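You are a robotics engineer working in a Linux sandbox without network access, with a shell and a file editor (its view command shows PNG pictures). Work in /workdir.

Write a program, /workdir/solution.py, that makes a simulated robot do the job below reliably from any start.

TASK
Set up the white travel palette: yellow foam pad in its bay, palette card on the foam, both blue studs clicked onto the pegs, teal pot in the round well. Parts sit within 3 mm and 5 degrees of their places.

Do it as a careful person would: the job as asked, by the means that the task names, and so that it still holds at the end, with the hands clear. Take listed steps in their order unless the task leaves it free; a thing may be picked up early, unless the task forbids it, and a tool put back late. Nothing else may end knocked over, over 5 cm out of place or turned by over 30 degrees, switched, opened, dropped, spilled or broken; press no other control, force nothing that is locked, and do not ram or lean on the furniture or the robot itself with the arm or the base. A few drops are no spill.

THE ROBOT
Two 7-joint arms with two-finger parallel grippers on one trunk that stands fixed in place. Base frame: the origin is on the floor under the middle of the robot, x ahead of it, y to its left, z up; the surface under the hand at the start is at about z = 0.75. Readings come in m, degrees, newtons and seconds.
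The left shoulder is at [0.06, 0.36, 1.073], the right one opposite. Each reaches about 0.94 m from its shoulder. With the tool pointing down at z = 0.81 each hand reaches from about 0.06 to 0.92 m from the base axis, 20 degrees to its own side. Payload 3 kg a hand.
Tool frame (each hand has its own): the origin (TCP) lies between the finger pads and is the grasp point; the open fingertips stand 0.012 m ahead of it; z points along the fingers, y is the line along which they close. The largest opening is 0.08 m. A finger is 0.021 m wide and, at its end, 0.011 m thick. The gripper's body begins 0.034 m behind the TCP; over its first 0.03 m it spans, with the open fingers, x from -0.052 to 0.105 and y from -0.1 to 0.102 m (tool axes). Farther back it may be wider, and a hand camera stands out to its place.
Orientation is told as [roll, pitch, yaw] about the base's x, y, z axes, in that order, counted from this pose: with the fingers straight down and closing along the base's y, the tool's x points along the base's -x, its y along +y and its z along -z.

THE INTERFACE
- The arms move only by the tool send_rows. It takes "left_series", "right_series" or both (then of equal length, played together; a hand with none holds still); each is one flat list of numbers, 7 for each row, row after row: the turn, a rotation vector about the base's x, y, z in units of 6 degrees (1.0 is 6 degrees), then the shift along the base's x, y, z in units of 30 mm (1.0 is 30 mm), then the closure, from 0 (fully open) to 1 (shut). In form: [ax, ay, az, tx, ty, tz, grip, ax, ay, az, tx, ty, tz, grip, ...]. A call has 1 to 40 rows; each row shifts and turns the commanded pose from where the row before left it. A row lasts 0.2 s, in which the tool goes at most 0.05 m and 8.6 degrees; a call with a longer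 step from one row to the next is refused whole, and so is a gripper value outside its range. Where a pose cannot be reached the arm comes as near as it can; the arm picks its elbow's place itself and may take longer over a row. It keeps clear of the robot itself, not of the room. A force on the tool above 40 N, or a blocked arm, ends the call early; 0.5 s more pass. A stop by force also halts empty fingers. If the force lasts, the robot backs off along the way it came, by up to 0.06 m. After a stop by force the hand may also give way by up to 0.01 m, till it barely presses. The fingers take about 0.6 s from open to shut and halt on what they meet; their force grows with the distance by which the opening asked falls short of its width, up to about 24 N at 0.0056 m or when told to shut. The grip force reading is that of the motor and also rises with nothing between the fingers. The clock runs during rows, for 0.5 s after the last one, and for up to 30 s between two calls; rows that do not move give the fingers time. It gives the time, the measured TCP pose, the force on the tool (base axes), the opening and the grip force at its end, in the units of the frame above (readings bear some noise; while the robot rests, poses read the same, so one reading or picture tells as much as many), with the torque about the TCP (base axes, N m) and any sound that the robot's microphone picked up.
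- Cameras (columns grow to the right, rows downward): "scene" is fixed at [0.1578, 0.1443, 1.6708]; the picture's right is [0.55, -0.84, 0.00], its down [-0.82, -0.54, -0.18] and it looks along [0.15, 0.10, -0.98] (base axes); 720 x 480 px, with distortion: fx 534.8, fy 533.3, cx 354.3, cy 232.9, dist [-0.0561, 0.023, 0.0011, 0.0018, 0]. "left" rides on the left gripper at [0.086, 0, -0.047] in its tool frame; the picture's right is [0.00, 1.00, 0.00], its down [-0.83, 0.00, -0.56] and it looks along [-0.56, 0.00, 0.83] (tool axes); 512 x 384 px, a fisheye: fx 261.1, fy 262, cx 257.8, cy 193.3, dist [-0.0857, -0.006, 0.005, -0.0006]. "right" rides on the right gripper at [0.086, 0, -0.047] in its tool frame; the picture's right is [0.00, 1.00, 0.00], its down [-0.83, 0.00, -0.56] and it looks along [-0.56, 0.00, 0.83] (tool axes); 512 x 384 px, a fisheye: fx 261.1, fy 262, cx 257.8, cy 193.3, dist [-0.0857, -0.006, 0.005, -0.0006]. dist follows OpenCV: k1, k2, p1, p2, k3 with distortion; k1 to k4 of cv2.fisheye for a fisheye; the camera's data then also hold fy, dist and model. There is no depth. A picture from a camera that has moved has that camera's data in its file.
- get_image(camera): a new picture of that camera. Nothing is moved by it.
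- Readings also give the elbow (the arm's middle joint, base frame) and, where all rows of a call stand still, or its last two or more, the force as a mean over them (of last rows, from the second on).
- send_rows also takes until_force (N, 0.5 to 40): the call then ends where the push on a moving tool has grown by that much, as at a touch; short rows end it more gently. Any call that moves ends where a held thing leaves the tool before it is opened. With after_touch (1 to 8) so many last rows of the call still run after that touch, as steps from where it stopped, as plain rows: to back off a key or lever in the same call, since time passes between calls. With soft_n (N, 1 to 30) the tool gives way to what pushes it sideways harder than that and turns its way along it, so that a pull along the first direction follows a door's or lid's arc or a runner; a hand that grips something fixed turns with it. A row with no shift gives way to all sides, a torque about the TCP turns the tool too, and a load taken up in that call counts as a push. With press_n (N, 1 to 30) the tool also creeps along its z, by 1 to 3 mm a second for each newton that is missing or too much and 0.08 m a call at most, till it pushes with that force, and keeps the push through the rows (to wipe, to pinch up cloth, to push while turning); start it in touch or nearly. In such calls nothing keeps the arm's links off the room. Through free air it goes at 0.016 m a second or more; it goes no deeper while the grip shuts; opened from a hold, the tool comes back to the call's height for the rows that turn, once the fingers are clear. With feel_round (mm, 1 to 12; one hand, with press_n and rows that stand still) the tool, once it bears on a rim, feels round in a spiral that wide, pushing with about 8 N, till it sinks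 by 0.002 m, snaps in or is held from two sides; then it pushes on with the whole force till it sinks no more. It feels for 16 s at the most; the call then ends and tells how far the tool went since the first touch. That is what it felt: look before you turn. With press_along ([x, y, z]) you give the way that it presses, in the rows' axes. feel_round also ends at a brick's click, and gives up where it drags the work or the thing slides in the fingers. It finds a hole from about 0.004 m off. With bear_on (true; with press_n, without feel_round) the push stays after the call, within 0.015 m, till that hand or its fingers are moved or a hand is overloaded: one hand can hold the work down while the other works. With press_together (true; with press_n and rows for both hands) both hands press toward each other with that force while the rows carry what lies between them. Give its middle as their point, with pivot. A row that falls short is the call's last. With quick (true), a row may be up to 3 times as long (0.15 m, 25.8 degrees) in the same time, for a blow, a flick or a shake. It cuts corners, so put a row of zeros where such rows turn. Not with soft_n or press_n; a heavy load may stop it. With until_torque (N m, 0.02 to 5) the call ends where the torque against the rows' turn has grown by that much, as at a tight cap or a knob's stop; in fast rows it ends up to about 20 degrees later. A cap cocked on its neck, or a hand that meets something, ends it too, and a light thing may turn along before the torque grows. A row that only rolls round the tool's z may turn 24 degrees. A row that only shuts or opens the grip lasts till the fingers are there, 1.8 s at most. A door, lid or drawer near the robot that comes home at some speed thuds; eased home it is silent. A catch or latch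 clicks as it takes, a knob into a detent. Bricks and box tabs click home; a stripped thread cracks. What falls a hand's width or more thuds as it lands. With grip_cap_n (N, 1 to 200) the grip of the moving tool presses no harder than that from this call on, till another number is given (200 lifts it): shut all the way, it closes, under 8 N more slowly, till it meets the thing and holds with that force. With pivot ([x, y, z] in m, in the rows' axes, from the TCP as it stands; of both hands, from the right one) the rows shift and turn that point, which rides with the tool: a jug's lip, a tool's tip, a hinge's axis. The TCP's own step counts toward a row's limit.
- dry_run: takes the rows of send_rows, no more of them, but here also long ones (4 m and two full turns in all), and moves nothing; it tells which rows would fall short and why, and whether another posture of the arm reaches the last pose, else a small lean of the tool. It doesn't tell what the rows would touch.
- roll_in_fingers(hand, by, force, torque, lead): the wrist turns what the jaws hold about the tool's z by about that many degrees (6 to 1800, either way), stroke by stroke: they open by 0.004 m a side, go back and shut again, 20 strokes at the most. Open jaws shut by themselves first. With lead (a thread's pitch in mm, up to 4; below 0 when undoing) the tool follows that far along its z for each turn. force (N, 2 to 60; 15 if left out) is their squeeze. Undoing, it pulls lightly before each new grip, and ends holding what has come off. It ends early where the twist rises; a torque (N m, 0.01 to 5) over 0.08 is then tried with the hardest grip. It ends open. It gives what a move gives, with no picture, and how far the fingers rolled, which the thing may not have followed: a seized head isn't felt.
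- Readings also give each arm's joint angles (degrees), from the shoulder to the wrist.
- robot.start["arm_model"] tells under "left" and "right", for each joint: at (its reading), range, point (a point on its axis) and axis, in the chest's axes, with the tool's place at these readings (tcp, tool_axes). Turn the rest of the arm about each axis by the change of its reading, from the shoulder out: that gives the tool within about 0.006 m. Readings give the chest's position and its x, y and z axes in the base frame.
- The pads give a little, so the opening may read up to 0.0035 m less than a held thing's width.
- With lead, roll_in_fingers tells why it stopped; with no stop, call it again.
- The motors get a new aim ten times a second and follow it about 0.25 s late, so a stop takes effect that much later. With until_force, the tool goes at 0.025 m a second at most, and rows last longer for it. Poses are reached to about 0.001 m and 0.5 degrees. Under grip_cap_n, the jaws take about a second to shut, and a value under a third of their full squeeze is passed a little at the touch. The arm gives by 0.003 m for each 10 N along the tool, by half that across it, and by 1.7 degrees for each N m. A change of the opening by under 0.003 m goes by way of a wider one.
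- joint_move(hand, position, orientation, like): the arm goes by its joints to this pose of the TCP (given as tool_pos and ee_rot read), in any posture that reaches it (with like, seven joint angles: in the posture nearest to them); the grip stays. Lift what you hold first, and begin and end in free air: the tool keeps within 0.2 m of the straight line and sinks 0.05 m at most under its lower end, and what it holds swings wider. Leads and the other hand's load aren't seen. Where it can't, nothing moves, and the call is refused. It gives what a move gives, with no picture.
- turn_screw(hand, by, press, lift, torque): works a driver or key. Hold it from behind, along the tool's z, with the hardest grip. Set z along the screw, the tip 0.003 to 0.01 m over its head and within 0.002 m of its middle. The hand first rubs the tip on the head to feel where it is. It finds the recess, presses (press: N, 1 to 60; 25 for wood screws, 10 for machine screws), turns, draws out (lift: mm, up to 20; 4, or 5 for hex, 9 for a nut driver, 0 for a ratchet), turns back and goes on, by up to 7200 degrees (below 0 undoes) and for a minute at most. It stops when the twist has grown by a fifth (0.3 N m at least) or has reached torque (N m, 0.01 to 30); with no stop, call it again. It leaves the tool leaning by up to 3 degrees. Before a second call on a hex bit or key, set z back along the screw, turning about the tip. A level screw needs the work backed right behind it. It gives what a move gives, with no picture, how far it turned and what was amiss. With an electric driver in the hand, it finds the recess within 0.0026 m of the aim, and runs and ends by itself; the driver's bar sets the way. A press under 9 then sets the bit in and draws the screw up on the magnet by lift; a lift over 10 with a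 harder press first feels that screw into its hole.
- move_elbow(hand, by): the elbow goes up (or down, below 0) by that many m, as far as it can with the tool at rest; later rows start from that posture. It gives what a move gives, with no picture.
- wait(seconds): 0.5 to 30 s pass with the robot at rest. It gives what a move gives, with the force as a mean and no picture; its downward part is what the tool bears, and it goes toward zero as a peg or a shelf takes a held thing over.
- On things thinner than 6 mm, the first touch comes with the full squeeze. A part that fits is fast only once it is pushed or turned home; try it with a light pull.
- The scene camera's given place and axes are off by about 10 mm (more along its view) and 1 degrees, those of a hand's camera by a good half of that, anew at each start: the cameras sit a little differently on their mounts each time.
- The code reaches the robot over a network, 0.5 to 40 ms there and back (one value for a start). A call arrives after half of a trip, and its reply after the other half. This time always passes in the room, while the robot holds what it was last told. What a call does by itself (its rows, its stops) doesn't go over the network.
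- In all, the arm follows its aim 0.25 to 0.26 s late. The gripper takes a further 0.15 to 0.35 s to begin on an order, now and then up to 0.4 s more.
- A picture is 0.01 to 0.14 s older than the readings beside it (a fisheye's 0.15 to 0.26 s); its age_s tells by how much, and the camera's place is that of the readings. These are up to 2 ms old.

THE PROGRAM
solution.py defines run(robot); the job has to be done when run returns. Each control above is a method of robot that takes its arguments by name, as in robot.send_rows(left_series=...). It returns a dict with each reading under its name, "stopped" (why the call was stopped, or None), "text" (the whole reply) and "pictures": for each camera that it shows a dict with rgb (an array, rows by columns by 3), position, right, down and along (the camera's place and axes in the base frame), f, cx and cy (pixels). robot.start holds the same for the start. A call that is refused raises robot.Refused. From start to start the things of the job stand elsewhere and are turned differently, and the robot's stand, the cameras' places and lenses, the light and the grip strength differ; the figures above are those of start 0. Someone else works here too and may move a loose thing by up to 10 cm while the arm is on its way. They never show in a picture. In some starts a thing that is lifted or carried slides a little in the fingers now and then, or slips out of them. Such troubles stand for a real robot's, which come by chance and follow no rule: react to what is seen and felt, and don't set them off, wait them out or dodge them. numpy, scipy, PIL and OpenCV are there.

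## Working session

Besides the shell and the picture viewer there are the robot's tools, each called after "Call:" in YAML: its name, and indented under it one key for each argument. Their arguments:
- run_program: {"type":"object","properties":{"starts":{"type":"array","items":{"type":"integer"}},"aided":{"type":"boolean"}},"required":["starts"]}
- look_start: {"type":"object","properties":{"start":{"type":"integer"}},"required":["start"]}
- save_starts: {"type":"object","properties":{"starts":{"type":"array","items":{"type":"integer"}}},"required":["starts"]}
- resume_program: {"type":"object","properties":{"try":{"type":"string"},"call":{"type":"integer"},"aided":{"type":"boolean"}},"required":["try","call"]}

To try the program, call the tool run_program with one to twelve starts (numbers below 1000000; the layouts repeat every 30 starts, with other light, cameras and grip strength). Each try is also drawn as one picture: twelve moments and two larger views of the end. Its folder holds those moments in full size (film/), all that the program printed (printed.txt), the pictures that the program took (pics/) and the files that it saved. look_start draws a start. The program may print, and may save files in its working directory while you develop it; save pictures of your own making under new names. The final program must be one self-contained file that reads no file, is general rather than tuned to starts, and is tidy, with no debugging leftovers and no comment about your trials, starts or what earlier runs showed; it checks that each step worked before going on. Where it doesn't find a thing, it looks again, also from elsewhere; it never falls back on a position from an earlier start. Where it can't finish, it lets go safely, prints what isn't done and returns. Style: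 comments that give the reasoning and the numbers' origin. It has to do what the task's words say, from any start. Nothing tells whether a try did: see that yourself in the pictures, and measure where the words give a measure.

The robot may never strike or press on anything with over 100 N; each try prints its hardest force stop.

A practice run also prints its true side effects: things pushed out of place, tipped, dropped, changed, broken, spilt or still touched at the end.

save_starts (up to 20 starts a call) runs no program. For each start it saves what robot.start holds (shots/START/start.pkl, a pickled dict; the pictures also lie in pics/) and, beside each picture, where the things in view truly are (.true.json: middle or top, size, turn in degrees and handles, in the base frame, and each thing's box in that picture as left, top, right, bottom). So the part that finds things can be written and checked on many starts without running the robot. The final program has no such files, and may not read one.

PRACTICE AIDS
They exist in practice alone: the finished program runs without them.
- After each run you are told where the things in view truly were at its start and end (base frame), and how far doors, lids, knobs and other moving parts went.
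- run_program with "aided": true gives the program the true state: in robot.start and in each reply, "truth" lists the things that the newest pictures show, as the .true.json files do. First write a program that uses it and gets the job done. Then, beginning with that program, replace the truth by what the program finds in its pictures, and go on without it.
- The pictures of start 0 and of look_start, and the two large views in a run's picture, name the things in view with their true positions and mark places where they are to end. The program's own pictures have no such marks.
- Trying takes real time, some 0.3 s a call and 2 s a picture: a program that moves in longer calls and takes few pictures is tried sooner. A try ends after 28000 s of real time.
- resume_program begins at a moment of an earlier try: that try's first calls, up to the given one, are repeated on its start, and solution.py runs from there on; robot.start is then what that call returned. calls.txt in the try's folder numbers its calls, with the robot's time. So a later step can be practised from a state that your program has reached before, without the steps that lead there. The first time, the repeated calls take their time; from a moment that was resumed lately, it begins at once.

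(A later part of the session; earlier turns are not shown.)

```bash
cd /workdir && ls -la . src dev && wc -l src/*.py && cat src/10_base.py
```

```text
.:
total 100
drwxr-xr-x  9 agent agent  4096 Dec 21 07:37 .
drwxr-xr-x 22 root  root   4096 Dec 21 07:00 ..
drwxr-xr-x  2 agent agent  4096 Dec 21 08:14 __pycache__
drwxr-xr-x  2 agent agent  4096 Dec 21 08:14 dev
drwxr-xr-x  2 agent agent  4096 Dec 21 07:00 pics
drwxr-xr-x 24 agent agent  4096 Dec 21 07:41 runs
drwxr-xr-x 42 agent agent  4096 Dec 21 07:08 shots
-rw-r--r--  1 agent agent 59802 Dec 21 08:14 solution.py
drwxr-xr-x  2 agent agent  4096 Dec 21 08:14 src
drwxr-xr-x  3 agent agent  4096 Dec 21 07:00 start0

dev:
total 14200
drwxr-xr-x 2 agent agent    4096 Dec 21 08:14 .
drwxr-xr-x 9 agent agent    4096 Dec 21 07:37 ..
-rw-r--r-- 1 agent agent     588 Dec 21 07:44 across.py
-rwxr-xr-x 1 agent agent      92 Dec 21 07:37 build.sh
-rw-r--r-- 1 agent agent    1618 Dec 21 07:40 c1.py
-rw-r--r-- 1 agent agent     272 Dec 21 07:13 cal4.npy
-rw-r--r-- 1 agent agent    1075 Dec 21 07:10 e1.py
-rw-r--r-- 1 agent agent    1663 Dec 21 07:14 e2.py
-rw-r--r-- 1 agent agent    1533 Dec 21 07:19 e3.py
-rw-r--r-- 1 agent agent    2474 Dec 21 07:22 e4.py
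-rw-r--r-- 1 agent agent     760 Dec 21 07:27 e5.py
-rw-r--r-- 1 agent agent    1586 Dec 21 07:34 e6.py
-rw-r--r-- 1 agent agent    1201 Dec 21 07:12 geo0.py
-rw-r--r-- 1 agent agent    1675 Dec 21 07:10 lib0.py
-rw-r--r-- 1 agent agent     931 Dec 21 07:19 lib1.py
-rw-r--r-- 1 agent agent    4255 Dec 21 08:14 log.py
-rw-r--r-- 1 agent agent 2785023 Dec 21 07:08 m0.png
-rw-r--r-- 1 agent agent 2829338 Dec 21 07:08 m1.png
-rw-r--r-- 1 agent agent 2760872 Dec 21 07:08 m2.png
-rw-r--r-- 1 agent agent 2746723 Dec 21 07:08 m3.png
-rw-r--r-- 1 agent agent 2744364 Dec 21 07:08 m4.png
-rw-r--r-- 1 agent agent     438 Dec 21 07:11 mont.py
-rw-r--r-- 1 agent agent    2679 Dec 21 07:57 off.py
-rw-r--r-- 1 agent agent     750 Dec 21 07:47 p1.py
-rw-r--r-- 1 agent agent    1398 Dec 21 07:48 p2.py
-rw-r--r-- 1 agent agent     595 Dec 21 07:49 p3.py
-rw-r--r-- 1 agent agent     851 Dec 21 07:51 p4.py
-rw-r--r-- 1 agent agent     586 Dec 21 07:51 p5.py
-rw-r--r-- 1 agent agent    1515 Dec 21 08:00 p6.py
-rw-r--r-- 1 agent agent     330 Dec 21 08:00 p7.py
-rw-r--r-- 1 agent agent    1667 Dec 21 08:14 p8.py
-rw-r--r-- 1 agent agent     378 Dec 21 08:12 p9.py
-rw-r--r-- 1 agent agent     524 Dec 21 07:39 sheet.py
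-rw-r--r-- 1 agent agent    1067 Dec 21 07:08 survey.py
-rw-r--r-- 1 agent agent     837 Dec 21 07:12 t1.py
-rw-r--r-- 1 agent agent    3932 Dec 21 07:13 t2.py
-rw-r--r-- 1 agent agent     784 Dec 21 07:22 t3.py
-rw-r--r-- 1 agent agent    1044 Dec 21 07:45 t4.py
-rw-r--r-- 1 agent agent     518 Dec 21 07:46 t5.py
-rw-r--r-- 1 agent agent     157 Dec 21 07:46 t6.py
-rw-r--r-- 1 agent agent  514843 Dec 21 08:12 v.png

src:
total 76
drwxr-xr-x 2 agent agent  4096 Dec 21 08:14 .
drwxr-xr-x 9 agent agent  4096 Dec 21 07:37 ..
-rw-r--r-- 1 agent agent  9099 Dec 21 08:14 10_base.py
-rw-r--r-- 1 agent agent 18843 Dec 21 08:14 20_sight.py
-rw-r--r-- 1 agent agent 13110 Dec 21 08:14 30_bench.py
-rw-r--r-- 1 agent agent  4244 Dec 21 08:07 40_grip.py
-rw-r--r-- 1 agent agent 10251 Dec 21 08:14 50_job.py
  205 src/10_base.py
  396 src/20_sight.py
  230 src/30_bench.py
   72 src/40_grip.py
  227 src/50_job.py
 1130 total
import numpy as np
import cv2
from scipy.ndimage import gaussian_filter1d
from scipy.spatial.transform import Rotation as Rot

MM = 0.001
UP = np.array([0.0, 0.0, 1.0])
FLAT = np.array([1.0, 1.0, 0.0])
DOWN = np.diag([-1.0, 1.0, -1.0])       # tool axes at roll = pitch = yaw = 0

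# The robot, from its description.
BENCH = 0.75                            # nominal height of the bench top
SHOULDER = np.array([0.06, 0.36, 1.073])
TIP = 12 * MM                           # fingertips ahead of the TCP
FINGER = 21 * MM                        # a finger's width
OPEN = 80 * MM
EYE = np.array([0.086, 0.0, -0.047])    # hand camera in the tool frame
EYE_AXES = np.array([[0, 1, 0], [-0.827, 0, -0.562], [-0.562, 0, 0.827]]).T
CRUISE = BENCH + 0.092                  # TCP height at which the tips clear all in the work area


# ---------------------------------------------------------------- geometry

def unit(v):
    return v / np.maximum(np.linalg.norm(v, axis=-1, keepdims=True), 1e-12)


def turn(axis, degrees):
    return Rot.from_rotvec(np.radians(degrees) * np.asarray(axis, float)).as_matrix()


def along(degrees):
    return np.array([np.cos(np.radians(degrees)), np.sin(np.radians(degrees)), 0.0])


def bearing(v):
    return np.degrees(np.arctan2(v[1], v[0]))


def wrap(degrees, period=360.0):
    return (degrees + period / 2) % period - period / 2


def radius(p):
    """Level distance from the shoulder."""
    return np.linalg.norm((p - SHOULDER) * FLAT, axis=-1)


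def slope(v):
    """Angle between a direction and the vertical."""
    return np.degrees(np.arccos(np.clip(abs(v[2]), 0, 1)))


def upright(yaw):
    """Tool axes with the fingers straight down; the camera looks toward `yaw`."""
    return turn(UP, yaw) @ DOWN


def leaning(p, R, degrees):
    """R tipped so that the fingers point away from the shoulder, which adds reach at p."""
    return turn(np.cross(unit((p - SHOULDER) * FLAT), UP), degrees) @ R


def yaw_and_lean(p, R):
    """Split tool axes into a yaw and a lean (rotation vector).

    The last joint reads yaw minus the arm's bearing and runs from -209 to 119 degrees,
    so the yaw is unwrapped about the middle of that range."""
    axis = np.cross(UP, -R[:, 2])
    lean = unit(axis) * np.arctan2(np.linalg.norm(axis), -R[2, 2])
    yaw = bearing((Rot.from_rotvec(-lean).as_matrix() @ R @ DOWN)[:, 0])
    middle = bearing(p - SHOULDER) - 45
    return middle + wrap(yaw - middle), lean


def stretch(p, R):
    """Distance from the shoulder to the wrist, which by the arm model lies 0.21 m behind
    the TCP and 0.088 m off the tool's axis."""
    w = p - 0.2104 * R[:, 2] - SHOULDER
    axial = w @ R[:, 2]
    return np.hypot(axial, np.linalg.norm(w - axial * R[:, 2]) - 0.088)


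def reachable(p, R, near=0.215, far=0.706):
    """The elbow is straight at a stretch of 0.719 m and fully bent at 0.213 m."""
    twist = yaw_and_lean(p, R)[0] - bearing(p - SHOULDER)
    return near < stretch(p, R) < far and -200 < twist < 110


# ---------------------------------------------------------------- the arm

class Arm:
    """The left arm. Rows count from the commanded pose, which is tracked here as the aim."""

    def __init__(self, robot):
        self.robot = robot
        self.read(robot.start)
        self.aim_p, self.aim_R = self.p, self.R
        self.closure = 0.0
        self.sounds = []

    def read(self, reply):
        self.p = np.array(reply["left_tool_pos"])
        self.R = Rot.from_euler("xyz", reply["left_ee_rot"], degrees=True).as_matrix() @ DOWN
        self.width = reply["left_grip_width"]
        self.force = np.array(reply["left_force"])
        self.stopped = reply["stopped"]

    def play(self, poses, **options):
        """Run through absolute poses, one row each. False if the robot stopped on the way."""
        for first in range(0, len(poses), 40):
            rows, lag = [], self.aim_p - self.p
            for p, R in poses[first:first + 40]:
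                twist = Rot.from_matrix(R @ self.aim_R.T).as_rotvec(degrees=True)
                rows += [*twist / 6, *(p - self.aim_p) / 0.03, self.closure]
                self.aim_p, self.aim_R = p, R
            reply = self.robot.send_rows(left_series=[float(v) for v in rows], **options)
            self.read(reply)
            self.sounds.append(str(reply.get("heard", "")))
            if self.stopped or np.linalg.norm(self.aim_p - self.p) > 12 * MM:
                # After a stop or a row out of reach the robot aims at where the tool got.
                self.aim_p, self.aim_R = self.p + lag * FLAT * (np.linalg.norm(lag) < 3 * MM), self.R
                return False
        return True

    def path(self, p, R, step, start=None):
        """Poses to the goal, eased in and out. They curve round the shoulder, where a straight
        line could leave the arm's reach, and turn the way the last joint allows."""
        ends = []
        for q, axes in (start or (self.aim_p, self.aim_R), (p, R)):
            yaw, lean = yaw_and_lean(q, axes)
            ends.append(np.r_[radius(q), bearing(q - SHOULDER), q[2] - SHOULDER[2], yaw, lean])
        change = ends[1] - ends[0]
        length = np.linalg.norm(change[:3] * [1, np.radians(max(ends[0][0], ends[1][0])), 1])
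        angle = abs(change[3]) + np.degrees(np.linalg.norm(change[4:]))
        # Easing peaks at 1.57 times the mean step; a row may turn 8.6 degrees.
        count = int(np.ceil(1.57 * max(length / step, angle / 8.4, 0.1)))
        states = ends[0] + np.outer(0.5 - 0.5 * np.cos(np.pi * np.arange(1, count + 1) / count), change)
        return [(SHOULDER + r * along(around) + z * UP, Rot.from_rotvec(lean).as_matrix() @ upright(yaw))
                for r, around, z, yaw, *lean in states]

    def move(self, p, R=None, step=0.045, **options):
        return self.play(self.path(p, self.aim_R if R is None else R, step), **options)

    def travel(self, p, R, height=CRUISE, step=0.045):
        """Up to a safe height, across and down; ends with a still row for a sharp picture."""
        stops = [(p, R)]
        if p[2] < height:
            stops.insert(0, (p * FLAT + height * UP, R))
        if self.aim_p[2] < height:
            stops.insert(0, (self.aim_p * FLAT + height * UP, self.aim_R))
        poses = [(self.aim_p, self.aim_R)]
        for stop in stops:
            poses += self.path(*stop, step, start=poses[-1])
        return self.play(poses[1:] + poses[-1:])

    def settle(self, p, R, within=0.4 * MM):
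        """Every move ends about 1 mm off, so correct by the readings till it is right."""
        for _ in range(8):
            miss = p - self.p
            twist = Rot.from_matrix(R @ self.R.T).as_rotvec()
            if np.linalg.norm(miss * [1, 1, 0.5]) < within and np.linalg.norm(twist) < np.radians(0.25):
                break
            self.move(self.aim_p + 0.65 * miss, Rot.from_rotvec(0.8 * twist).as_matrix() @ self.aim_R)
        return np.linalg.norm(p - self.p) < 2 * MM

    def touch(self, shift, force=3.0, step=2 * MM):
        """Shift slowly till something pushes back with that force; True if it did."""
        count = int(np.ceil(np.linalg.norm(shift) / step))
        poses = [(self.aim_p + shift * k / count, self.aim_R) for k in range(1, count + 1)]
        return not self.play(poses, until_force=force)

    def jaws(self, width, **options):
        self.closure = float(np.clip(1 - width / OPEN, 0, 1))
        self.play([(self.aim_p, self.aim_R)] * 2, **options)


def park_right_arm(robot):
    """One arm does the job; the other waits in front of its own shoulder, out of the way."""
    shift = np.array([0.38, -0.46, 1.05]) - robot.start["right_tool_pos"]
    count = int(np.linalg.norm(shift) / 0.04) + 1
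    robot.send_rows(right_series=[0.0, 0.0, 0.0, *map(float, shift / count / 0.03), 0.0] * count)


def viewpoint(target, yaw, distance, slant=23.0):
    """A tool pose from which the camera sees the target from about that distance, looking
    toward `yaw` at `slant` from the vertical. Where that is out of reach, the tool leans,
    shifts or rises as little as will do. None if nothing does."""
    outward = unit((target - SHOULDER) * FLAT)
    wish = target + distance * (np.cos(np.radians(slant)) * UP - np.sin(np.radians(slant)) * along(yaw))
    options = [(abs(lean) / 12 + abs(shift) / 0.02 + rise / 0.02, lean, shift, rise)
               for lean in (0, 10, 20, 30, -10, -20)
               for shift in (0, -0.02, -0.04, -0.06, -0.09, -0.12, -0.16, 0.02, 0.04, 0.07, 0.1)
               for rise in (0, 0.02, 0.05, 0.09)]
    for _, lean, shift, rise in sorted(options):
        R = leaning(target, upright(yaw), lean)
        eye = wish + shift * outward + rise * UP
        p = eye - R @ EYE
        x, y, z = (target - eye) @ R @ EYE_AXES
        # The picture's top edge is 44 degrees off its axis, the fingers begin 17 below it.
        in_sight = -21 < np.degrees(np.arctan2(y, z)) < 6 and abs(np.degrees(np.arctan2(x, z))) < 30
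        if in_sight and p[2] > CRUISE - 0.02 + abs(lean) * 0.0008 and reachable(p, R, 0.235, 0.70):
            return p, R
    return None
```

```bash
cd /workdir && cat src/20_sight.py
```

```text
# ---------------------------------------------------------------- shapes

def oblong(length, width, count=14):
    """Points round a rectangle, and their outward normals."""
    points, normals = [], []
    for n, across, reach in (((0, 1), length, width), ((0, -1), length, width),
                             ((1, 0), width, length), ((-1, 0), width, length)):
        steps = np.linspace(-0.44, 0.44, round(count * np.sqrt(across / width)))
        points += [(n[0] * reach / 2 + n[1] * s * across, n[1] * reach / 2 + n[0] * s * across, 0) for s in steps]
        normals += [(*n, 0)] * len(steps)
    return np.array(points, float), np.array(normals, float)


def circle(diameter, count=40):
    normals = np.array([along(a) for a in np.arange(count) * 360 / count])
    return normals * diameter / 2, normals


def lattice(length, width, spacing):
    """Points that cover a rectangle out to its edges."""
    x, y = np.meshgrid(*(np.linspace(-s / 2, s / 2, int(np.ceil(s / spacing)) + 1) for s in (length, width)))
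    return np.c_[x.ravel(), y.ravel(), 0 * x.ravel()]


class Kind:
    """An upright box or cylinder of one colour; its frame lies in the middle of its underside."""

    def __init__(self, name, colour, length, width, height, is_round=False):
        self.name, self.colour, self.is_round = name, colour, is_round
        self.length, self.width, self.height = length * MM, width * MM, height * MM
        self.outline = circle(self.width) if is_round else oblong(self.length, self.width)

    def covers(self, x, y, margin=0.0):
        if self.is_round:
            return np.hypot(x, y) < self.width / 2 + margin
        return (abs(x) < self.length / 2 + margin) & (abs(y) < self.width / 2 + margin)

    def top(self, x, y, margin):
        """Its height as an obstacle."""
        return np.where(self.covers(x, y, margin), self.height, -np.inf)

    def edges(self, eye):
        """Colours that end at an edge, its points and its normals, as seen from `eye`.
        Under the lamp a box's sides look as dark as the bench, so it ends at its top."""
        points, normals = self.outline
        yield (self.colour,), points + UP * self.height, normals


class Palette(Kind):
    def top(self, x, y, margin):
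        peg = np.min([np.hypot(x - u, y) for u in PEGS], axis=0) < 3 * MM + margin
        return np.where(peg, PEG_TOP, super().top(x, y, margin))


class Well(Kind):
    def edges(self, eye):
        """A hole: the light side of its edge is the outer one."""
        points, normals = self.outline
        yield ("white",), points, -normals


class Foam(Kind):
    def edges(self, eye):
        """Its side may be light or dark, so a side in view counts only if it is tall enough
        (2 degrees, 9 pixels) to tell its top from its foot. Glare may turn the top white."""
        points, normals = self.outline
        side = np.degrees(self.height * np.sum((eye - points) * normals, axis=1) / np.sum((eye - points) ** 2, axis=1))
        top, foot = (side < 0.1) | (side > 2), side > 2
        yield ("yellow", "white"), points[top] + UP * self.height, normals[top]
        yield ("yellow",), points[foot], normals[foot]


class Stud(Kind):
    def edges(self, eye):
        """Its side is blue too, so it ends at its foot where that faces the eye."""
        points, normals = self.outline
        far = np.sum((eye - points) * normals, axis=1) < 0
        yield ("blue",), points + np.outer(far, UP * self.height), normals


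class Pot(Kind):
    def edges(self, eye):
        """The glossy wall mirrors the bench, so only the lip shows clean edges."""
        points, normals = self.outline
        far = normals @ unit(eye) < 0.1
        yield ("teal",), points[far] + UP * self.height, normals[far]
        yield ("white",), points - 2.6 * MM * normals + UP * self.height, -normals


class Rest(Kind):
    """The wooden pad rest: two rails 8 mm wide, 72 mm apart, and a bar between them."""

    def covers(self, x, y, margin=0.0):
        rail = abs(abs(y) - 36 * MM) < 4 * MM + margin
        return super().covers(x, y, margin) & (rail | (abs(x) < 8 * MM + margin))

    def edges(self, eye):
        points, normals = oblong(self.length, 8 * MM, 4)
        for side in (-1, 1):
            rail = points + [0, side * 36 * MM, self.height]
            far = np.sum((eye - rail) * normals, axis=1) < 0
            yield ("wood",), rail[far], normals[far]


class Lid(Kind):
    def top(self, x, y, margin):
        """A tray with a 3 mm floor and wall; its faint colour places it only to about 2 mm."""
        margin += 2 * MM
        return np.where(self.covers(x, y, -3 * MM - margin), 3 * MM, super().top(x, y, margin))


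class Mat(Kind):
    def top(self, x, y, margin):
        """Models stand on it: up to 37 mm tall in the front half, up to 72 mm behind."""
        models = np.where(y > 0, 75 * MM, 40 * MM)
        return np.where(self.covers(x, y, margin - 12 * MM), models, super().top(x, y, margin))


# Sizes in mm, measured in calibrated close views; the palette's heights also by touch.
PALETTE = Palette("palette", "white", 204, 74, 14.5)
WELL = Well("well", "white", 34.6, 34.6, 0, True)
FOAM = Foam("foam pad", "yellow", 115, 55, 6)
CARD = Kind("card", "white", 114, 54, 0.6)
STUD = Stud("stud", "blue", 24, 24, 14, True)
POT = Pot("pot", "teal", 32, 32, 30, True)
REST = Rest("pad rest", "wood", 124, 80, 14)
LID = Lid("lid", "olive", 308, 212, 12)
MAT = Mat("cutting mat", "green", 270, 200, 3)

# In the palette's frame, whose x points toward the well: where each part's underside belongs.
PEGS, PEG_TOP = (-86.8 * MM, 42.2 * MM), 23 * MM
SEATS = {
    "foam pad in its bay": (FOAM, (-22.3 * MM, 0, 8 * MM)),
    "card on the foam": (CARD, (-22.3 * MM, 0, 14 * MM)),
    "stud on the outer peg": (STUD, (PEGS[0], 0, 15 * MM)),
    "stud on the inner peg": (STUD, (PEGS[1], 0, 15 * MM)),
    "pot in the well": (POT, (78.7 * MM, 0, 6 * MM)),
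}


class Thing:
    """A kind at a pose. `match` is the share of its outline that the pictures bore out."""

    def __init__(self, kind, p, R=np.eye(3), match=0.0):
        self.kind, self.p, self.R, self.match = kind, np.array(p, float), R, match

    def at(self, points):
        return np.asarray(points) @ self.R.T + self.p

    def local(self, points):
        return (points - self.p) @ self.R

    def moved(self, change):
        """Shifted (m) and turned (radians) in its own frame."""
        return Thing(self.kind, self.at(change[:3]), self.R @ Rot.from_rotvec(change[3:6]).as_matrix())

    def inside(self, frame):
        """The same thing, given in another thing's frame."""
        return Thing(self.kind, frame.local(self.p), frame.R.T @ self.R, self.match)

    def carried_by(self, frame):
        """The reverse of `inside`."""
        return Thing(self.kind, frame.at(self.p), frame.R @ self.R, self.match)

    def top(self, points, margin=0.0):
        """The height of its top over or under the points; -inf beside it."""
        local = self.local(points)
        rise = (self.kind.height - local[..., 2]) / max(self.R[2, 2], 0.3)
        x, y, _ = np.moveaxis(local + rise[..., None] * self.R[2], -1, 0)
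        return points[..., 2] + rise + self.kind.top(x, y, margin) - self.kind.height

    def hides(self, points, eye):
        """Whether its top lies between the eye and the points."""
        eye, ray = self.local(eye), self.local(points) - self.local(eye)
        share = (self.kind.height - eye[2]) / np.minimum(ray[..., 2], -1e-6)
        x, y, _ = np.moveaxis(eye + share[..., None] * ray, -1, 0)
        return (share < 1.01) & self.kind.covers(x, y, 3 * MM)

    @property
    def middle(self):
        return self.at(UP * self.kind.height / 2)


# ---------------------------------------------------------------- pictures

class Eye:
    """The hand camera: its lens, and its mount in the tool frame."""

    def __init__(self, robot, arm):
        self.robot, self.arm = robot, arm
        picture = robot.start["pictures"]["left"]
        self.focal = np.array([picture["f"], picture["fy"]])
        self.centre = np.array([picture["cx"], picture["cy"]])
        self.lens = np.r_[picture["dist"][::-1], 1.0]
        axes = Rot.from_matrix(np.array([picture[k] for k in ("right", "down", "along")]).T).as_matrix()
        self.mount = Thing(None, (picture["position"] - arm.p) @ arm.R, arm.R.T @ axes)
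        self.cast = np.zeros(2)     # log green/red and green/blue of the bare bench

    def look(self):
        return View(self, self.robot.get_image(camera="left")["pictures"]["left"]["rgb"])

    def balance(self, views, bare):
        """Take the colour cast from points on the bench."""
        pixels = [view.project(bare) for view in views]
        r, g, b = np.log(np.vstack([sample(view.rgb, px[None])[0, view.shows(bare, px)]
                                    for view, px in zip(views, pixels)]) + 8).T
        self.cast = np.median([g - r, g - b], axis=1)


class View:
    """A picture with the tool pose that it was taken from."""

    def __init__(self, eye, rgb):
        self.eye, self.rgb = eye, rgb.astype(np.float32)
        self.tool, self.opening = Thing(None, eye.arm.p, eye.arm.R), eye.arm.width
        self.layers = {}

    @property
    def place(self):
        return self.tool.at(self.eye.mount.p)

    def project(self, points, mount=None):
        c = (mount or self.eye.mount).local(self.tool.local(points))
        r = np.hypot(c[..., 0], c[..., 1]) + 1e-12
        angle = np.minimum(np.arctan2(r, c[..., 2]), 1.5)
        bent = angle * np.polyval(self.eye.lens, angle ** 2)
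        return c[..., :2] * (bent / r)[..., None] * self.eye.focal + self.eye.centre

    def shows(self, points, pixels):
        """Whether points lie in the lens's circle and are not behind the fingers."""
        off_axis = np.linalg.norm((pixels - self.eye.centre) / self.eye.focal, axis=-1)
        ray = self.tool.local(points) - self.eye.mount.p
        share = (self.eye.mount.p[0] - FINGER / 2) / np.maximum(-ray[..., 0], 1e-6)
        _, y, z = np.moveaxis(self.eye.mount.p + share[..., None] * ray, -1, 0)
        between = (abs(y) < self.opening / 2 - 0.5 * MM) & (z > -20 * MM)
        return (off_axis < 0.95) & (pixels[..., 1] > 4) & ((share > 1) | (z > TIP + 2 * MM) | between)

    def layer(self, colour):
        """How surely each pixel has that colour."""
        if colour not in self.layers:
            logs = np.log(cv2.GaussianBlur(self.rgb, (0, 0), 2 if colour in ("olive", "bare") else 0.8) + 8)
            self.layers[colour] = np.float32(colour_share(colour, *logs.transpose(2, 0, 1), self.eye.cast))
        return self.layers[colour]


def ramp(x, zero, one):
    return np.clip((x - zero) / (one - zero), 0, 1)


def colour_share(colour, r, g, b, cast):
    """Colours from the logarithms of the channels, whose differences hold in shadow too.

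    Measured (green, yellow) against the bench: stud (0.8, -0.33), pot (0.75, 0),
    cutting mat (0.57, 0.14), lid (0.08, 0), wood (-0.06, 0.21), foam (0, 0.65)."""
    green, yellow = g - r - cast[0], g - b - cast[1]
    if colour == "white":
        return np.minimum(np.minimum(r, g), b) / 0.8
    if colour == "yellow":
        # Glare clips the foam, which undoes the cast; this mix is blind to warm light and wood.
        return ramp(g - b + 1.5 * np.minimum(g - r, 0), 0.08, 0.3) * ramp(g - r, 0.25, 0.12)
    if colour == "blue":
        return ramp(green, 0.08, 0.35) * ramp(-yellow - 0.15 * green, 0, 0.08)
    if colour == "teal":
        return ramp(green, 0.1, 0.35) * ramp(abs(yellow + 0.05 * green) - 0.12 * green, 0.05, 0)
    if colour == "wood":
        return ramp(yellow, 0.05, 0.15) * ramp(yellow + 2 * green, 0.4, 0.25)
    if colour == "bare":
        return ramp(abs(yellow + 1.5 * green), 0.12, 0.06) * ramp(yellow, 0.15, 0.07)
    if colour == "olive":
        return ramp(yellow + 1.5 * green, 0.03, 0.1) * ramp(np.hypot(green, yellow), 0.3, 0.2)
    return ramp(green, 0.2, 0.35) * ramp(yellow, -0.1, 0)


def sample(image, pixels):
    maps = np.float32(pixels).reshape(len(pixels), -1, 2)
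    values = cv2.remap(image, maps, None, cv2.INTER_LINEAR, borderMode=cv2.BORDER_REPLICATE)
    return values.reshape(pixels.shape[:-1] + image.shape[2:])


def find_edges(thing, view, reach, others):
    """Search `reach` pixels to either side of the thing's outline for the step in its colour.

    Gives the outline's points, the pixels found for them, the outward directions there, and
    how many points were in sight."""
    found, in_sight = [], 0
    spacing = max(reach / 12, 0.25)
    offsets = np.arange(-reach - 12 * spacing, reach + 12.1 * spacing, spacing)
    for colours, points, normals in thing.kind.edges(thing.local(view.place)):
        if len(points) == 0:
            continue
        pixels, ahead, beyond = (view.project(thing.at(points + 1e-4 * step))
                                 for step in (0, np.cross(UP, normals), normals))
        tangent = unit(ahead - pixels)
        outward = tangent[:, ::-1] * [1, -1]
        outward *= np.sign(np.sum(outward * (beyond - pixels), axis=1))[:, None]
        lines = (pixels[:, None, None] + outward[:, None, None] * offsets[:, None, None]
                 + tangent[:, None, None] * [[-1], [0], [1]])
        profiles = np.array([sample(view.layer(c), lines).mean(axis=2) for c in colours[:1 if reach > 6 else 2]])
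        span = 6 if reach <= 3 else 3
        strength = fall = np.max(np.roll(profiles, span, axis=2) - np.roll(profiles, -span, axis=2), axis=0)
        if reach <= 3:
            # At the last, the raw channels place the edge: blur leaves their steepest point where it is.
            rise = gaussian_filter1d(sample(view.rgb, lines).mean(axis=2), 3, axis=1, order=1)
            strength = np.linalg.norm(rise, axis=2) * ramp(fall, 0.1, 0.25)
        best = 12 + np.argmax((strength * np.exp(-0.2 * (offsets / reach) ** 2))[:, 12:-12], axis=1)
        seen = view.shows(thing.at(points), pixels)
        for other in others:
            seen &= ~other.hides(thing.at(points), view.place)
        good = seen & (fall[np.arange(len(best)), best] > 0.25) & (abs(offsets[best]) < reach - spacing / 2)
        in_sight += seen.sum()
        found.append((points[good], (pixels + outward * offsets[best, None])[good], outward[good]))
    return (*map(np.concatenate, zip(*found)), in_sight)


def fit(thing, views, freedom, reaches=(20, 12, 6, 3, 3), others=(), mount_freedom=(0,) * 6):
    """Move the thing till its outline lies on the edges in all the views.

    A freedom is the likely size of a change (3 shifts in mm, 3 turns in degrees, in the
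    thing's own frame); 0 holds that one fixed. `others` are things that may hide it.
    The camera's mount can be fitted along with it."""
    eye = views[0].eye
    to_si = np.repeat([MM, np.radians(1)], 3)
    scale = np.r_[freedom * to_si, mount_freedom * to_si, 0.4]  # last: pixels by which edges bloom
    free = np.flatnonzero(scale)
    start, mount, x = thing, eye.mount, np.zeros(len(free))

    def unpack(x):
        change = np.zeros(13)
        change[free] = x * scale[free]
        return start.moved(change), mount.moved(change[6:]), change[12]

    def misses(x):
        thing, mount, bloom = unpack(x)
        return np.concatenate([np.sum((view.project(thing.at(points), mount) - pixels) * outward, axis=1) + bloom
                               for view, (points, pixels, outward, _) in zip(views, edges)])

    for reach in reaches:
        edges = [find_edges(thing, view, reach, others) for view in views]
        for noise in reach * np.array([0.8, 0.4, 0.2, 0.15]):
            # Gauss-Newton, with Cauchy weights against the edges of other things.
            miss = misses(x)
            slopes = np.array([misses(x + step) - miss for step in np.eye(len(x)) * 1e-4]) * 1e4
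            weighted = slopes / (noise ** 2 + miss ** 2)
            x = x - np.linalg.solve(weighted @ slopes.T + np.eye(len(x)), weighted @ miss + x)
        thing, eye.mount, _ = unpack(x)
    # A thing that is mostly out of sight does not count as seen.
    thing.match = np.sum(abs(misses(x)) < 1.2) / max(sum(e[3] for e in edges), 0.6 * len(thing.kind.outline[0]))
    return thing


# All that the arm can reach, from above.
CELL = 2.5 * MM
GRID = np.stack(np.meshgrid(np.arange(0.1, 1.2, CELL), np.arange(-0.4, 0.9, CELL), 0.0, indexing="ij"), -1)[:, :, 0]


def plans(views, colours, height):
    """Each colour's share in each cell of the grid at that height; NaN where fewer than two
    views show it. The median over the views removes glare and what stands at another height."""
    points, stacks = GRID + height * UP, {colour: [] for colour in colours}
    for view in views:
        pixels = view.project(points)
        seen = view.shows(points, pixels) & (unit(view.place - points)[..., 2] > 0.45)
        for colour in colours:
            share = sample(view.layer(colour), pixels)
            if colour == "white":
                # Exposure varies, so white means much lighter than the bench within 5 cm.
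                lit = np.where(seen, cv2.blur(share, (3, 3)), np.float32(99))
                share = ramp(share - cv2.morphologyEx(lit, cv2.MORPH_OPEN, np.ones((41, 41))), 0.3, 0.8)
            stacks[colour].append(np.where(seen, share, np.nan))
    count = np.sum(~np.isnan(stacks[colours[0]]), axis=0, keepdims=True)
    middle = np.where(count > 2, count // 2, 0)
    return {colour: np.where(count >= min(2, len(views)), np.take_along_axis(np.sort(stack, axis=0), middle, 0), np.nan)[0]
            for colour, stack in stacks.items()}


def candidates(kind, shares, bench):
    """Poses, best first, at which the kind's footprint has its colour and the surround has not."""
    stride = 2 if kind.width > 0.1 else 1
    shares, cell = np.float32(np.nan_to_num(shares - 0.5))[::stride, ::stride], CELL * stride
    reach = np.ceil((np.hypot(kind.length, kind.width) / 2 + 0.015) / cell)
    x, y = np.mgrid[-reach:reach + 1, -reach:reach + 1] * cell
    best, best_yaw = np.zeros_like(shares), np.zeros_like(shares)
    for yaw in [0] if kind.is_round else np.arange(0, 180, 0.8 / kind.length):
        c, s, _ = along(yaw)
        inside = kind.covers(c * x + s * y, c * y - s * x)
        ring = kind.covers(c * x + s * y, c * y - s * x, 12 * MM) & ~inside
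        score = cv2.filter2D(shares, -1, np.float32(inside / inside.sum() - ring / ring.sum()))
        best_yaw[score > best] = yaw
        best = np.maximum(best, score)
    things = []
    while len(things) < 4 and best.max() > 0.28:
        peak = np.unravel_index(best.argmax(), best.shape)
        things.append(Thing(kind, GRID[::stride, ::stride][peak] + bench * UP, turn(UP, best_yaw[peak]), best[peak]))
        cv2.circle(best, (int(peak[1]), int(peak[0])), int(0.7 * kind.width / cell), 0, -1)
    return things
```

```bash
cd /workdir && cat src/30_bench.py
```

```text
# ---------------------------------------------------------------- the bench

class Stuck(Exception):
    """The job cannot go on."""


LYING = (15, 15, 10, 15, 12, 15)        # a sheet may lean on anything
STANDING = (8, 8, 2, 0, 0, 0)
ON_BENCH = (15, 15, 0, 0, 0, 10)
FREEDOM = {FOAM: LYING, CARD: LYING, STUD: STANDING, POT: STANDING, REST: ON_BENCH, LID: ON_BENCH}
HALF_TURN = np.array([0, 0, 0, 0, 0, np.pi])
MOUNT = (8, 8, 12, 1, 1, 1)             # how far the camera may sit from its given place
# True things match 0.8 to 1 (pot and rest, with their fine edges, 0.55 up); clutter under 0.6 (0.25).
LEAST_MATCH = {PALETTE: 0.7, FOAM: 0.65, CARD: 0.7, STUD: 0.6, POT: 0.42, REST: 0.4}


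def sure(thing):
    return thing.match >= LEAST_MATCH[thing.kind]


class Bench:
    """Finds the things on the bench, and keeps what is known of them."""

    def __init__(self, arm, eye):
        self.arm, self.eye = arm, eye
        self.level = BENCH
        self.palette = None
        self.things = []                # all but the palette and what is seated in it
        self.seated = {}                # seat name: the part, in the palette's frame
        self.bare = None

    def views(self, wishes, slant=23.0):
        """A picture for each (target, yaw counted from the arm's bearing, distance)."""
        views = []
        for target, yaw, distance in wishes:
            pose = viewpoint(target, bearing(target - SHOULDER) + yaw, distance, slant)
            if pose:
                self.arm.travel(*pose)
                views.append(self.eye.look())
        if not views:
            raise Stuck("no view of it is in reach")
        return views

    def in_turn(self, wishes):
        """Begin at the end that needs less turning of the wrist."""
        twist = yaw_and_lean(self.arm.p, self.arm.R)[0] - bearing(self.arm.p - SHOULDER)
        return wishes if abs(wishes[0][1] - twist) < abs(wishes[-1][1] - twist) else wishes[::-1]

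    def find_palette(self):
        """Look over the bench from one place after another till the palette's outline shows."""
        for yaw in (0, -170):
            for x, y in ((0.55, 0.2), (0.4, 0.2), (0.7, 0.1), (0.55, 0.5), (0.5, -0.1)):
                views = self.views([(np.array([x, y, self.level]), yaw, 0.33)])
                shares = plans(views, ["white", "yellow"], self.level + PALETTE.height)
                for guess in candidates(PALETTE, np.fmax(shares["white"], shares["yellow"]), self.level):
                    # Its height is left free, as the camera's mount may not be known yet.
                    found = fit(guess, views, (15, 15, 15, 0, 0, 8))
                    if sure(found) and abs(found.p[2] - self.level) < 0.04:
                        return Thing(PALETTE, found.p * FLAT + self.level * UP, found.R)
        raise Stuck("the palette is not to be seen")

    def calibrate(self):
        """Fit the palette and the camera's mount together, then feel for the bench's height.

        The views differ in yaw, aim and distance; without that, errors of the mount would
        pass for a shifted or turned palette."""
        for _ in range(3):
            given = self.eye.mount
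            guess = self.find_palette()
            close = self.views([(guess.at([u, 0, 0.01]), yaw, distance) for u, yaw, distance in
                                ((0.03, 70, 0.15), (-0.04, 0, 0.13), (0, -80, 0.19), (0.04, -170, 0.13))])
            self.palette = fit(guess, close, ON_BENCH, (24, 24, 12, 6, 3), mount_freedom=MOUNT)
            wide = self.overview()
            self.palette = fit(self.palette, close + wide, ON_BENCH, (6, 3, 3), mount_freedom=MOUNT)
            if self.palette.match > 0.85:
                break
            self.eye.mount = given      # it was moved between the views, or it is not the palette
        else:
            raise Stuck("the camera cannot be calibrated on the palette")
        self.eye.balance(close + wide, self.palette.at(oblong(0.26, 0.13, 40)[0]))
        self.orient_palette(close)
        self.survey(wide)

        spot = self.free_spot(STUD, self.palette.p)
        if spot is None:
            raise Stuck("there is no bare place to feel the bench")
        self.arm.jaws(STUD.width)
        self.arm.travel(spot.p + (TIP + 0.02) * UP, self.easiest(spot))
        if not self.arm.touch(-0.04 * UP):
            raise Stuck("the bench is not felt where it is seen")
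        change = self.arm.p[2] - TIP - self.level
        self.level += change
        for thing in self.things + [self.palette]:
            thing.p[2] += change
        self.palette = fit(self.palette, close + wide, ON_BENCH, (12, 6, 3, 3), mount_freedom=MOUNT)
        self.arm.move(self.arm.aim_p + 0.04 * UP)
        self.arm.jaws(OPEN)

    def orient_palette(self, views):
        """Its outline is the same either way round; the well's edge tells the ends apart."""
        def well_match(palette):
            well = Thing(WELL, palette.at([SEATS["pot in the well"][1][0], 0, PALETTE.height]))
            return fit(well, views, (0.5, 0.5, 0, 0, 0, 0), (3,)).match

        self.palette = max(self.palette, self.palette.moved(HALF_TURN), key=well_match)

    def overview(self, ahead=0.1):
        """Three places along the bench, each seen from both sides, since the lamp's glare
        blinds one of the two."""
        targets = [self.palette.p + [ahead, y, 0] for y in (-0.18, 0.05, 0.28)]
        wishes = [(t, -170, 0.32) for t in targets] + [(t + [0.04, 0, 0], 0, 0.32) for t in targets[::-1]]
        return self.views(self.in_turn(wishes), slant=20)

    def survey(self, views):
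        """Find all the things anew."""
        shares = plans(views, ["white", "yellow", "blue", "wood", "olive", "green", "bare"], self.level + 0.01)
        shares.update(plans(views, ["teal"], self.level + POT.height))
        self.bare = shares["bare"] > 0.4
        # The bench top is the hull of its largest bare patch; the floor is wood like the rest.
        patches = cv2.findContours(cv2.erode(np.uint8(self.bare), np.ones((5, 5))), cv2.RETR_EXTERNAL, cv2.CHAIN_APPROX_SIMPLE)[0]
        hull = cv2.fillConvexPoly(np.zeros(self.bare.shape, np.uint8), cv2.convexHull(max(patches, key=cv2.contourArea)), 1)
        for colour in ("white", "yellow", "wood"):
            shares[colour][cv2.dilate(hull, np.ones((41, 41) if colour != "wood" else (5, 5))) == 0] = 0
        seated = self.seated_parts()
        shares["white"][self.palette.top(GRID, 4 * MM) > 0] = np.nan
        self.things = []
        for kind, count in ((FOAM, 1), (CARD, 1), (STUD, 2), (POT, 1), (REST, 1)):
            known = [t for t in seated if t.kind is kind]
            sheets = [t for t in self.things if t.kind in (FOAM, CARD)]
            guesses = candidates(kind, shares[kind.colour], self.level + 5 * MM * (kind in (FOAM, CARD)))
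            reaches = (8, 5, 3) if kind in (STUD, POT, REST) else (20, 12, 6, 3, 3)
            found = [fit(guess, views, FREEDOM[kind], reaches, sheets) for guess in guesses if len(known) < count]
            for thing in sorted(found, key=lambda t: -t.match):
                # Under glare the foam looks like the card, so nothing may be found twice.
                twice = any(np.linalg.norm(t.at(UP * t.kind.height) - thing.at(UP * kind.height)) < (0.02 if t.kind is kind else 0.003)
                            for t in known + sheets)
                if sure(thing) and not twice and len(known) < count and -5 * MM < thing.p[2] - self.level < 0.04:
                    known.append(thing)
                    self.things.append(thing)
                    if kind in (FOAM, CARD):
                        for colour in ("white", "wood", "olive"):
                            shares[colour][thing.top(GRID, 3 * MM) > 0] = np.nan
        for guess in candidates(LID, shares["olive"], self.level)[:1]:
            self.things.append(fit(guess, views, ON_BENCH, (12, 8, 5), self.things))
        for guess in candidates(MAT, shares["green"], self.level)[:1]:
            self.things.append(Thing(MAT, guess.p, turn(UP, wrap(bearing(guess.R[:, 0]) + 90, 180) - 90)))

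    def seated_parts(self):
        return [part.carried_by(self.palette) for part in self.seated.values()]

    def inspect(self):
        """Look where the palette is now and which parts are seated in it."""
        for _ in range(3):
            views = self.views(self.in_turn([(self.palette.at([u, 0, 0.01]), yaw, 0.16)
                                             for u, yaw in ((0.02, 50), (-0.02, -50), (0, -170))]))
            found = fit(self.palette, views, ON_BENCH, (12, 6, 3, 3), self.things)
            if sure(found):
                break
            old, self.palette = self.palette, self.find_palette()
            if old.R[:, 0] @ self.palette.R[:, 0] < 0:      # a shove does not turn it half round
                self.palette = self.palette.moved(HALF_TURN)
        else:
            raise Stuck("the palette cannot be made out")
        self.palette = found

        bay = found.at(lattice(0.085, 0.04, 5 * MM) + SEATS["card on the foam"][1])
        yellow = max(np.mean(sample(view.layer("yellow"), view.project(bay))) for view in views)
        covered = "foam pad in its bay" in self.seated and yellow < 0.5
        for name, (kind, place) in reversed(SEATS.items()):
            if (kind is FOAM and covered) or (kind is CARD and not covered):
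                continue
            self.seated.pop(name, None)
            seat = Thing(kind, place).carried_by(found)
            above = [t for t in self.seated_parts() if t.p[2] > seat.p[2] and not kind.is_round]
            part = fit(seat, views, (3, 3, 3, 4, 4, 3) if kind is FOAM else (2, 2, 2 * kind.is_round, 0, 0, 2),
                       (3, 3) if kind is CARD else (6, 3, 3), above)
            error = part.inside(seat)
            # Two thirds of the task's 3 mm and 5 degrees; a foam with an end on the rim slopes 3.3 degrees.
            if (sure(part) and np.linalg.norm(error.p * FLAT) < 2 * MM and error.p[2] < 2 * MM
                    and abs(bearing(error.R[:, 0])) < 3.3 and slope(error.R[:, 2]) < 2.3):
                self.seated[name] = part.inside(found)
                self.things = [t for t in self.things if t.kind is not kind or np.linalg.norm(t.p - part.p) > 0.015]
        if not covered:
            self.seated.pop("card on the foam", None)

    def close_up(self, thing):
        """The thing as three close views show it now; None if it is no longer there."""
        views = self.views(self.in_turn([(thing.middle, yaw, 0.15) for yaw in (50, -70, -180)]))
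        sheets = [t for t in self.things if t.kind in (FOAM, CARD) and t is not thing]
        found = fit(thing, views, FREEDOM[thing.kind], others=sheets)
        self.things.remove(thing)
        if not sure(found):
            return None
        if abs(found.p[2] - self.level) < 2.2 * MM and slope(found.R[:, 2]) < 2:
            # It lies flat on the bench, whose height is known better than any picture tells.
            found = Thing(found.kind, found.p * FLAT + self.level * UP, turn(UP, bearing(found.R[:, 0])), found.match)
        self.things.append(found)
        return found

    def clearance(self, points, but=None, margin=1.5 * MM):
        """How far the lowest of the points (last axis but one) is above all that is known."""
        things = [t for t in self.things + [self.palette] + self.seated_parts() if t is not but]
        top = np.max([t.top(points, margin) for t in things], axis=0)
        return np.min(points[..., 2] - np.maximum(top, self.level), axis=-1)

    def easiest(self, spot):
        """Upright tool axes that close across the spot, the way round that suits the wrist."""
        middle = bearing(spot.p - SHOULDER) - 45
        return upright(middle + wrap(bearing(spot.R[:, 0]) - middle, 180))

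    def free_spot(self, kind, near):
        """A bare place in easy reach with room for such a part and the fingers beside it.
        It lies within the span of the things on the bench, so it cannot be off its edge."""
        spread = np.vstack([t.at(t.kind.outline[0]) for t in self.things + [self.palette]])
        part = lattice(kind.length + 0.02, kind.width + 0.02, 4 * MM)
        hand = hand_points(kind.width + 0.024, kind.width)
        cells = GRID[::4, ::4][self.bare[::4, ::4]] + self.level * UP
        cells = cells[(radius(cells) > 0.34) & (radius(cells) < 0.765)]
        for cell in sorted(cells, key=lambda c: np.linalg.norm(c - near)):
            for yaw in (90, 0, 60, 120, 30, 150):
                spot = Thing(kind, cell, turn(UP, yaw))
                room = np.vstack([spot.at(part), Thing(None, cell + TIP * UP, self.easiest(spot)).at(hand)])
                floor = room[room[:, 2] < self.level + MM, :2]
                if np.all((floor > spread.min(axis=0)[:2]) & (floor < spread.max(axis=0)[:2])):
                    rows, columns = np.round((floor - GRID[0, 0, :2]) / CELL).astype(int).T
                    if np.mean(self.bare[rows, columns]) > 0.97 and self.clearance(room, margin=4 * MM) > -0.1 * MM:
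                        return spot
        return None
```

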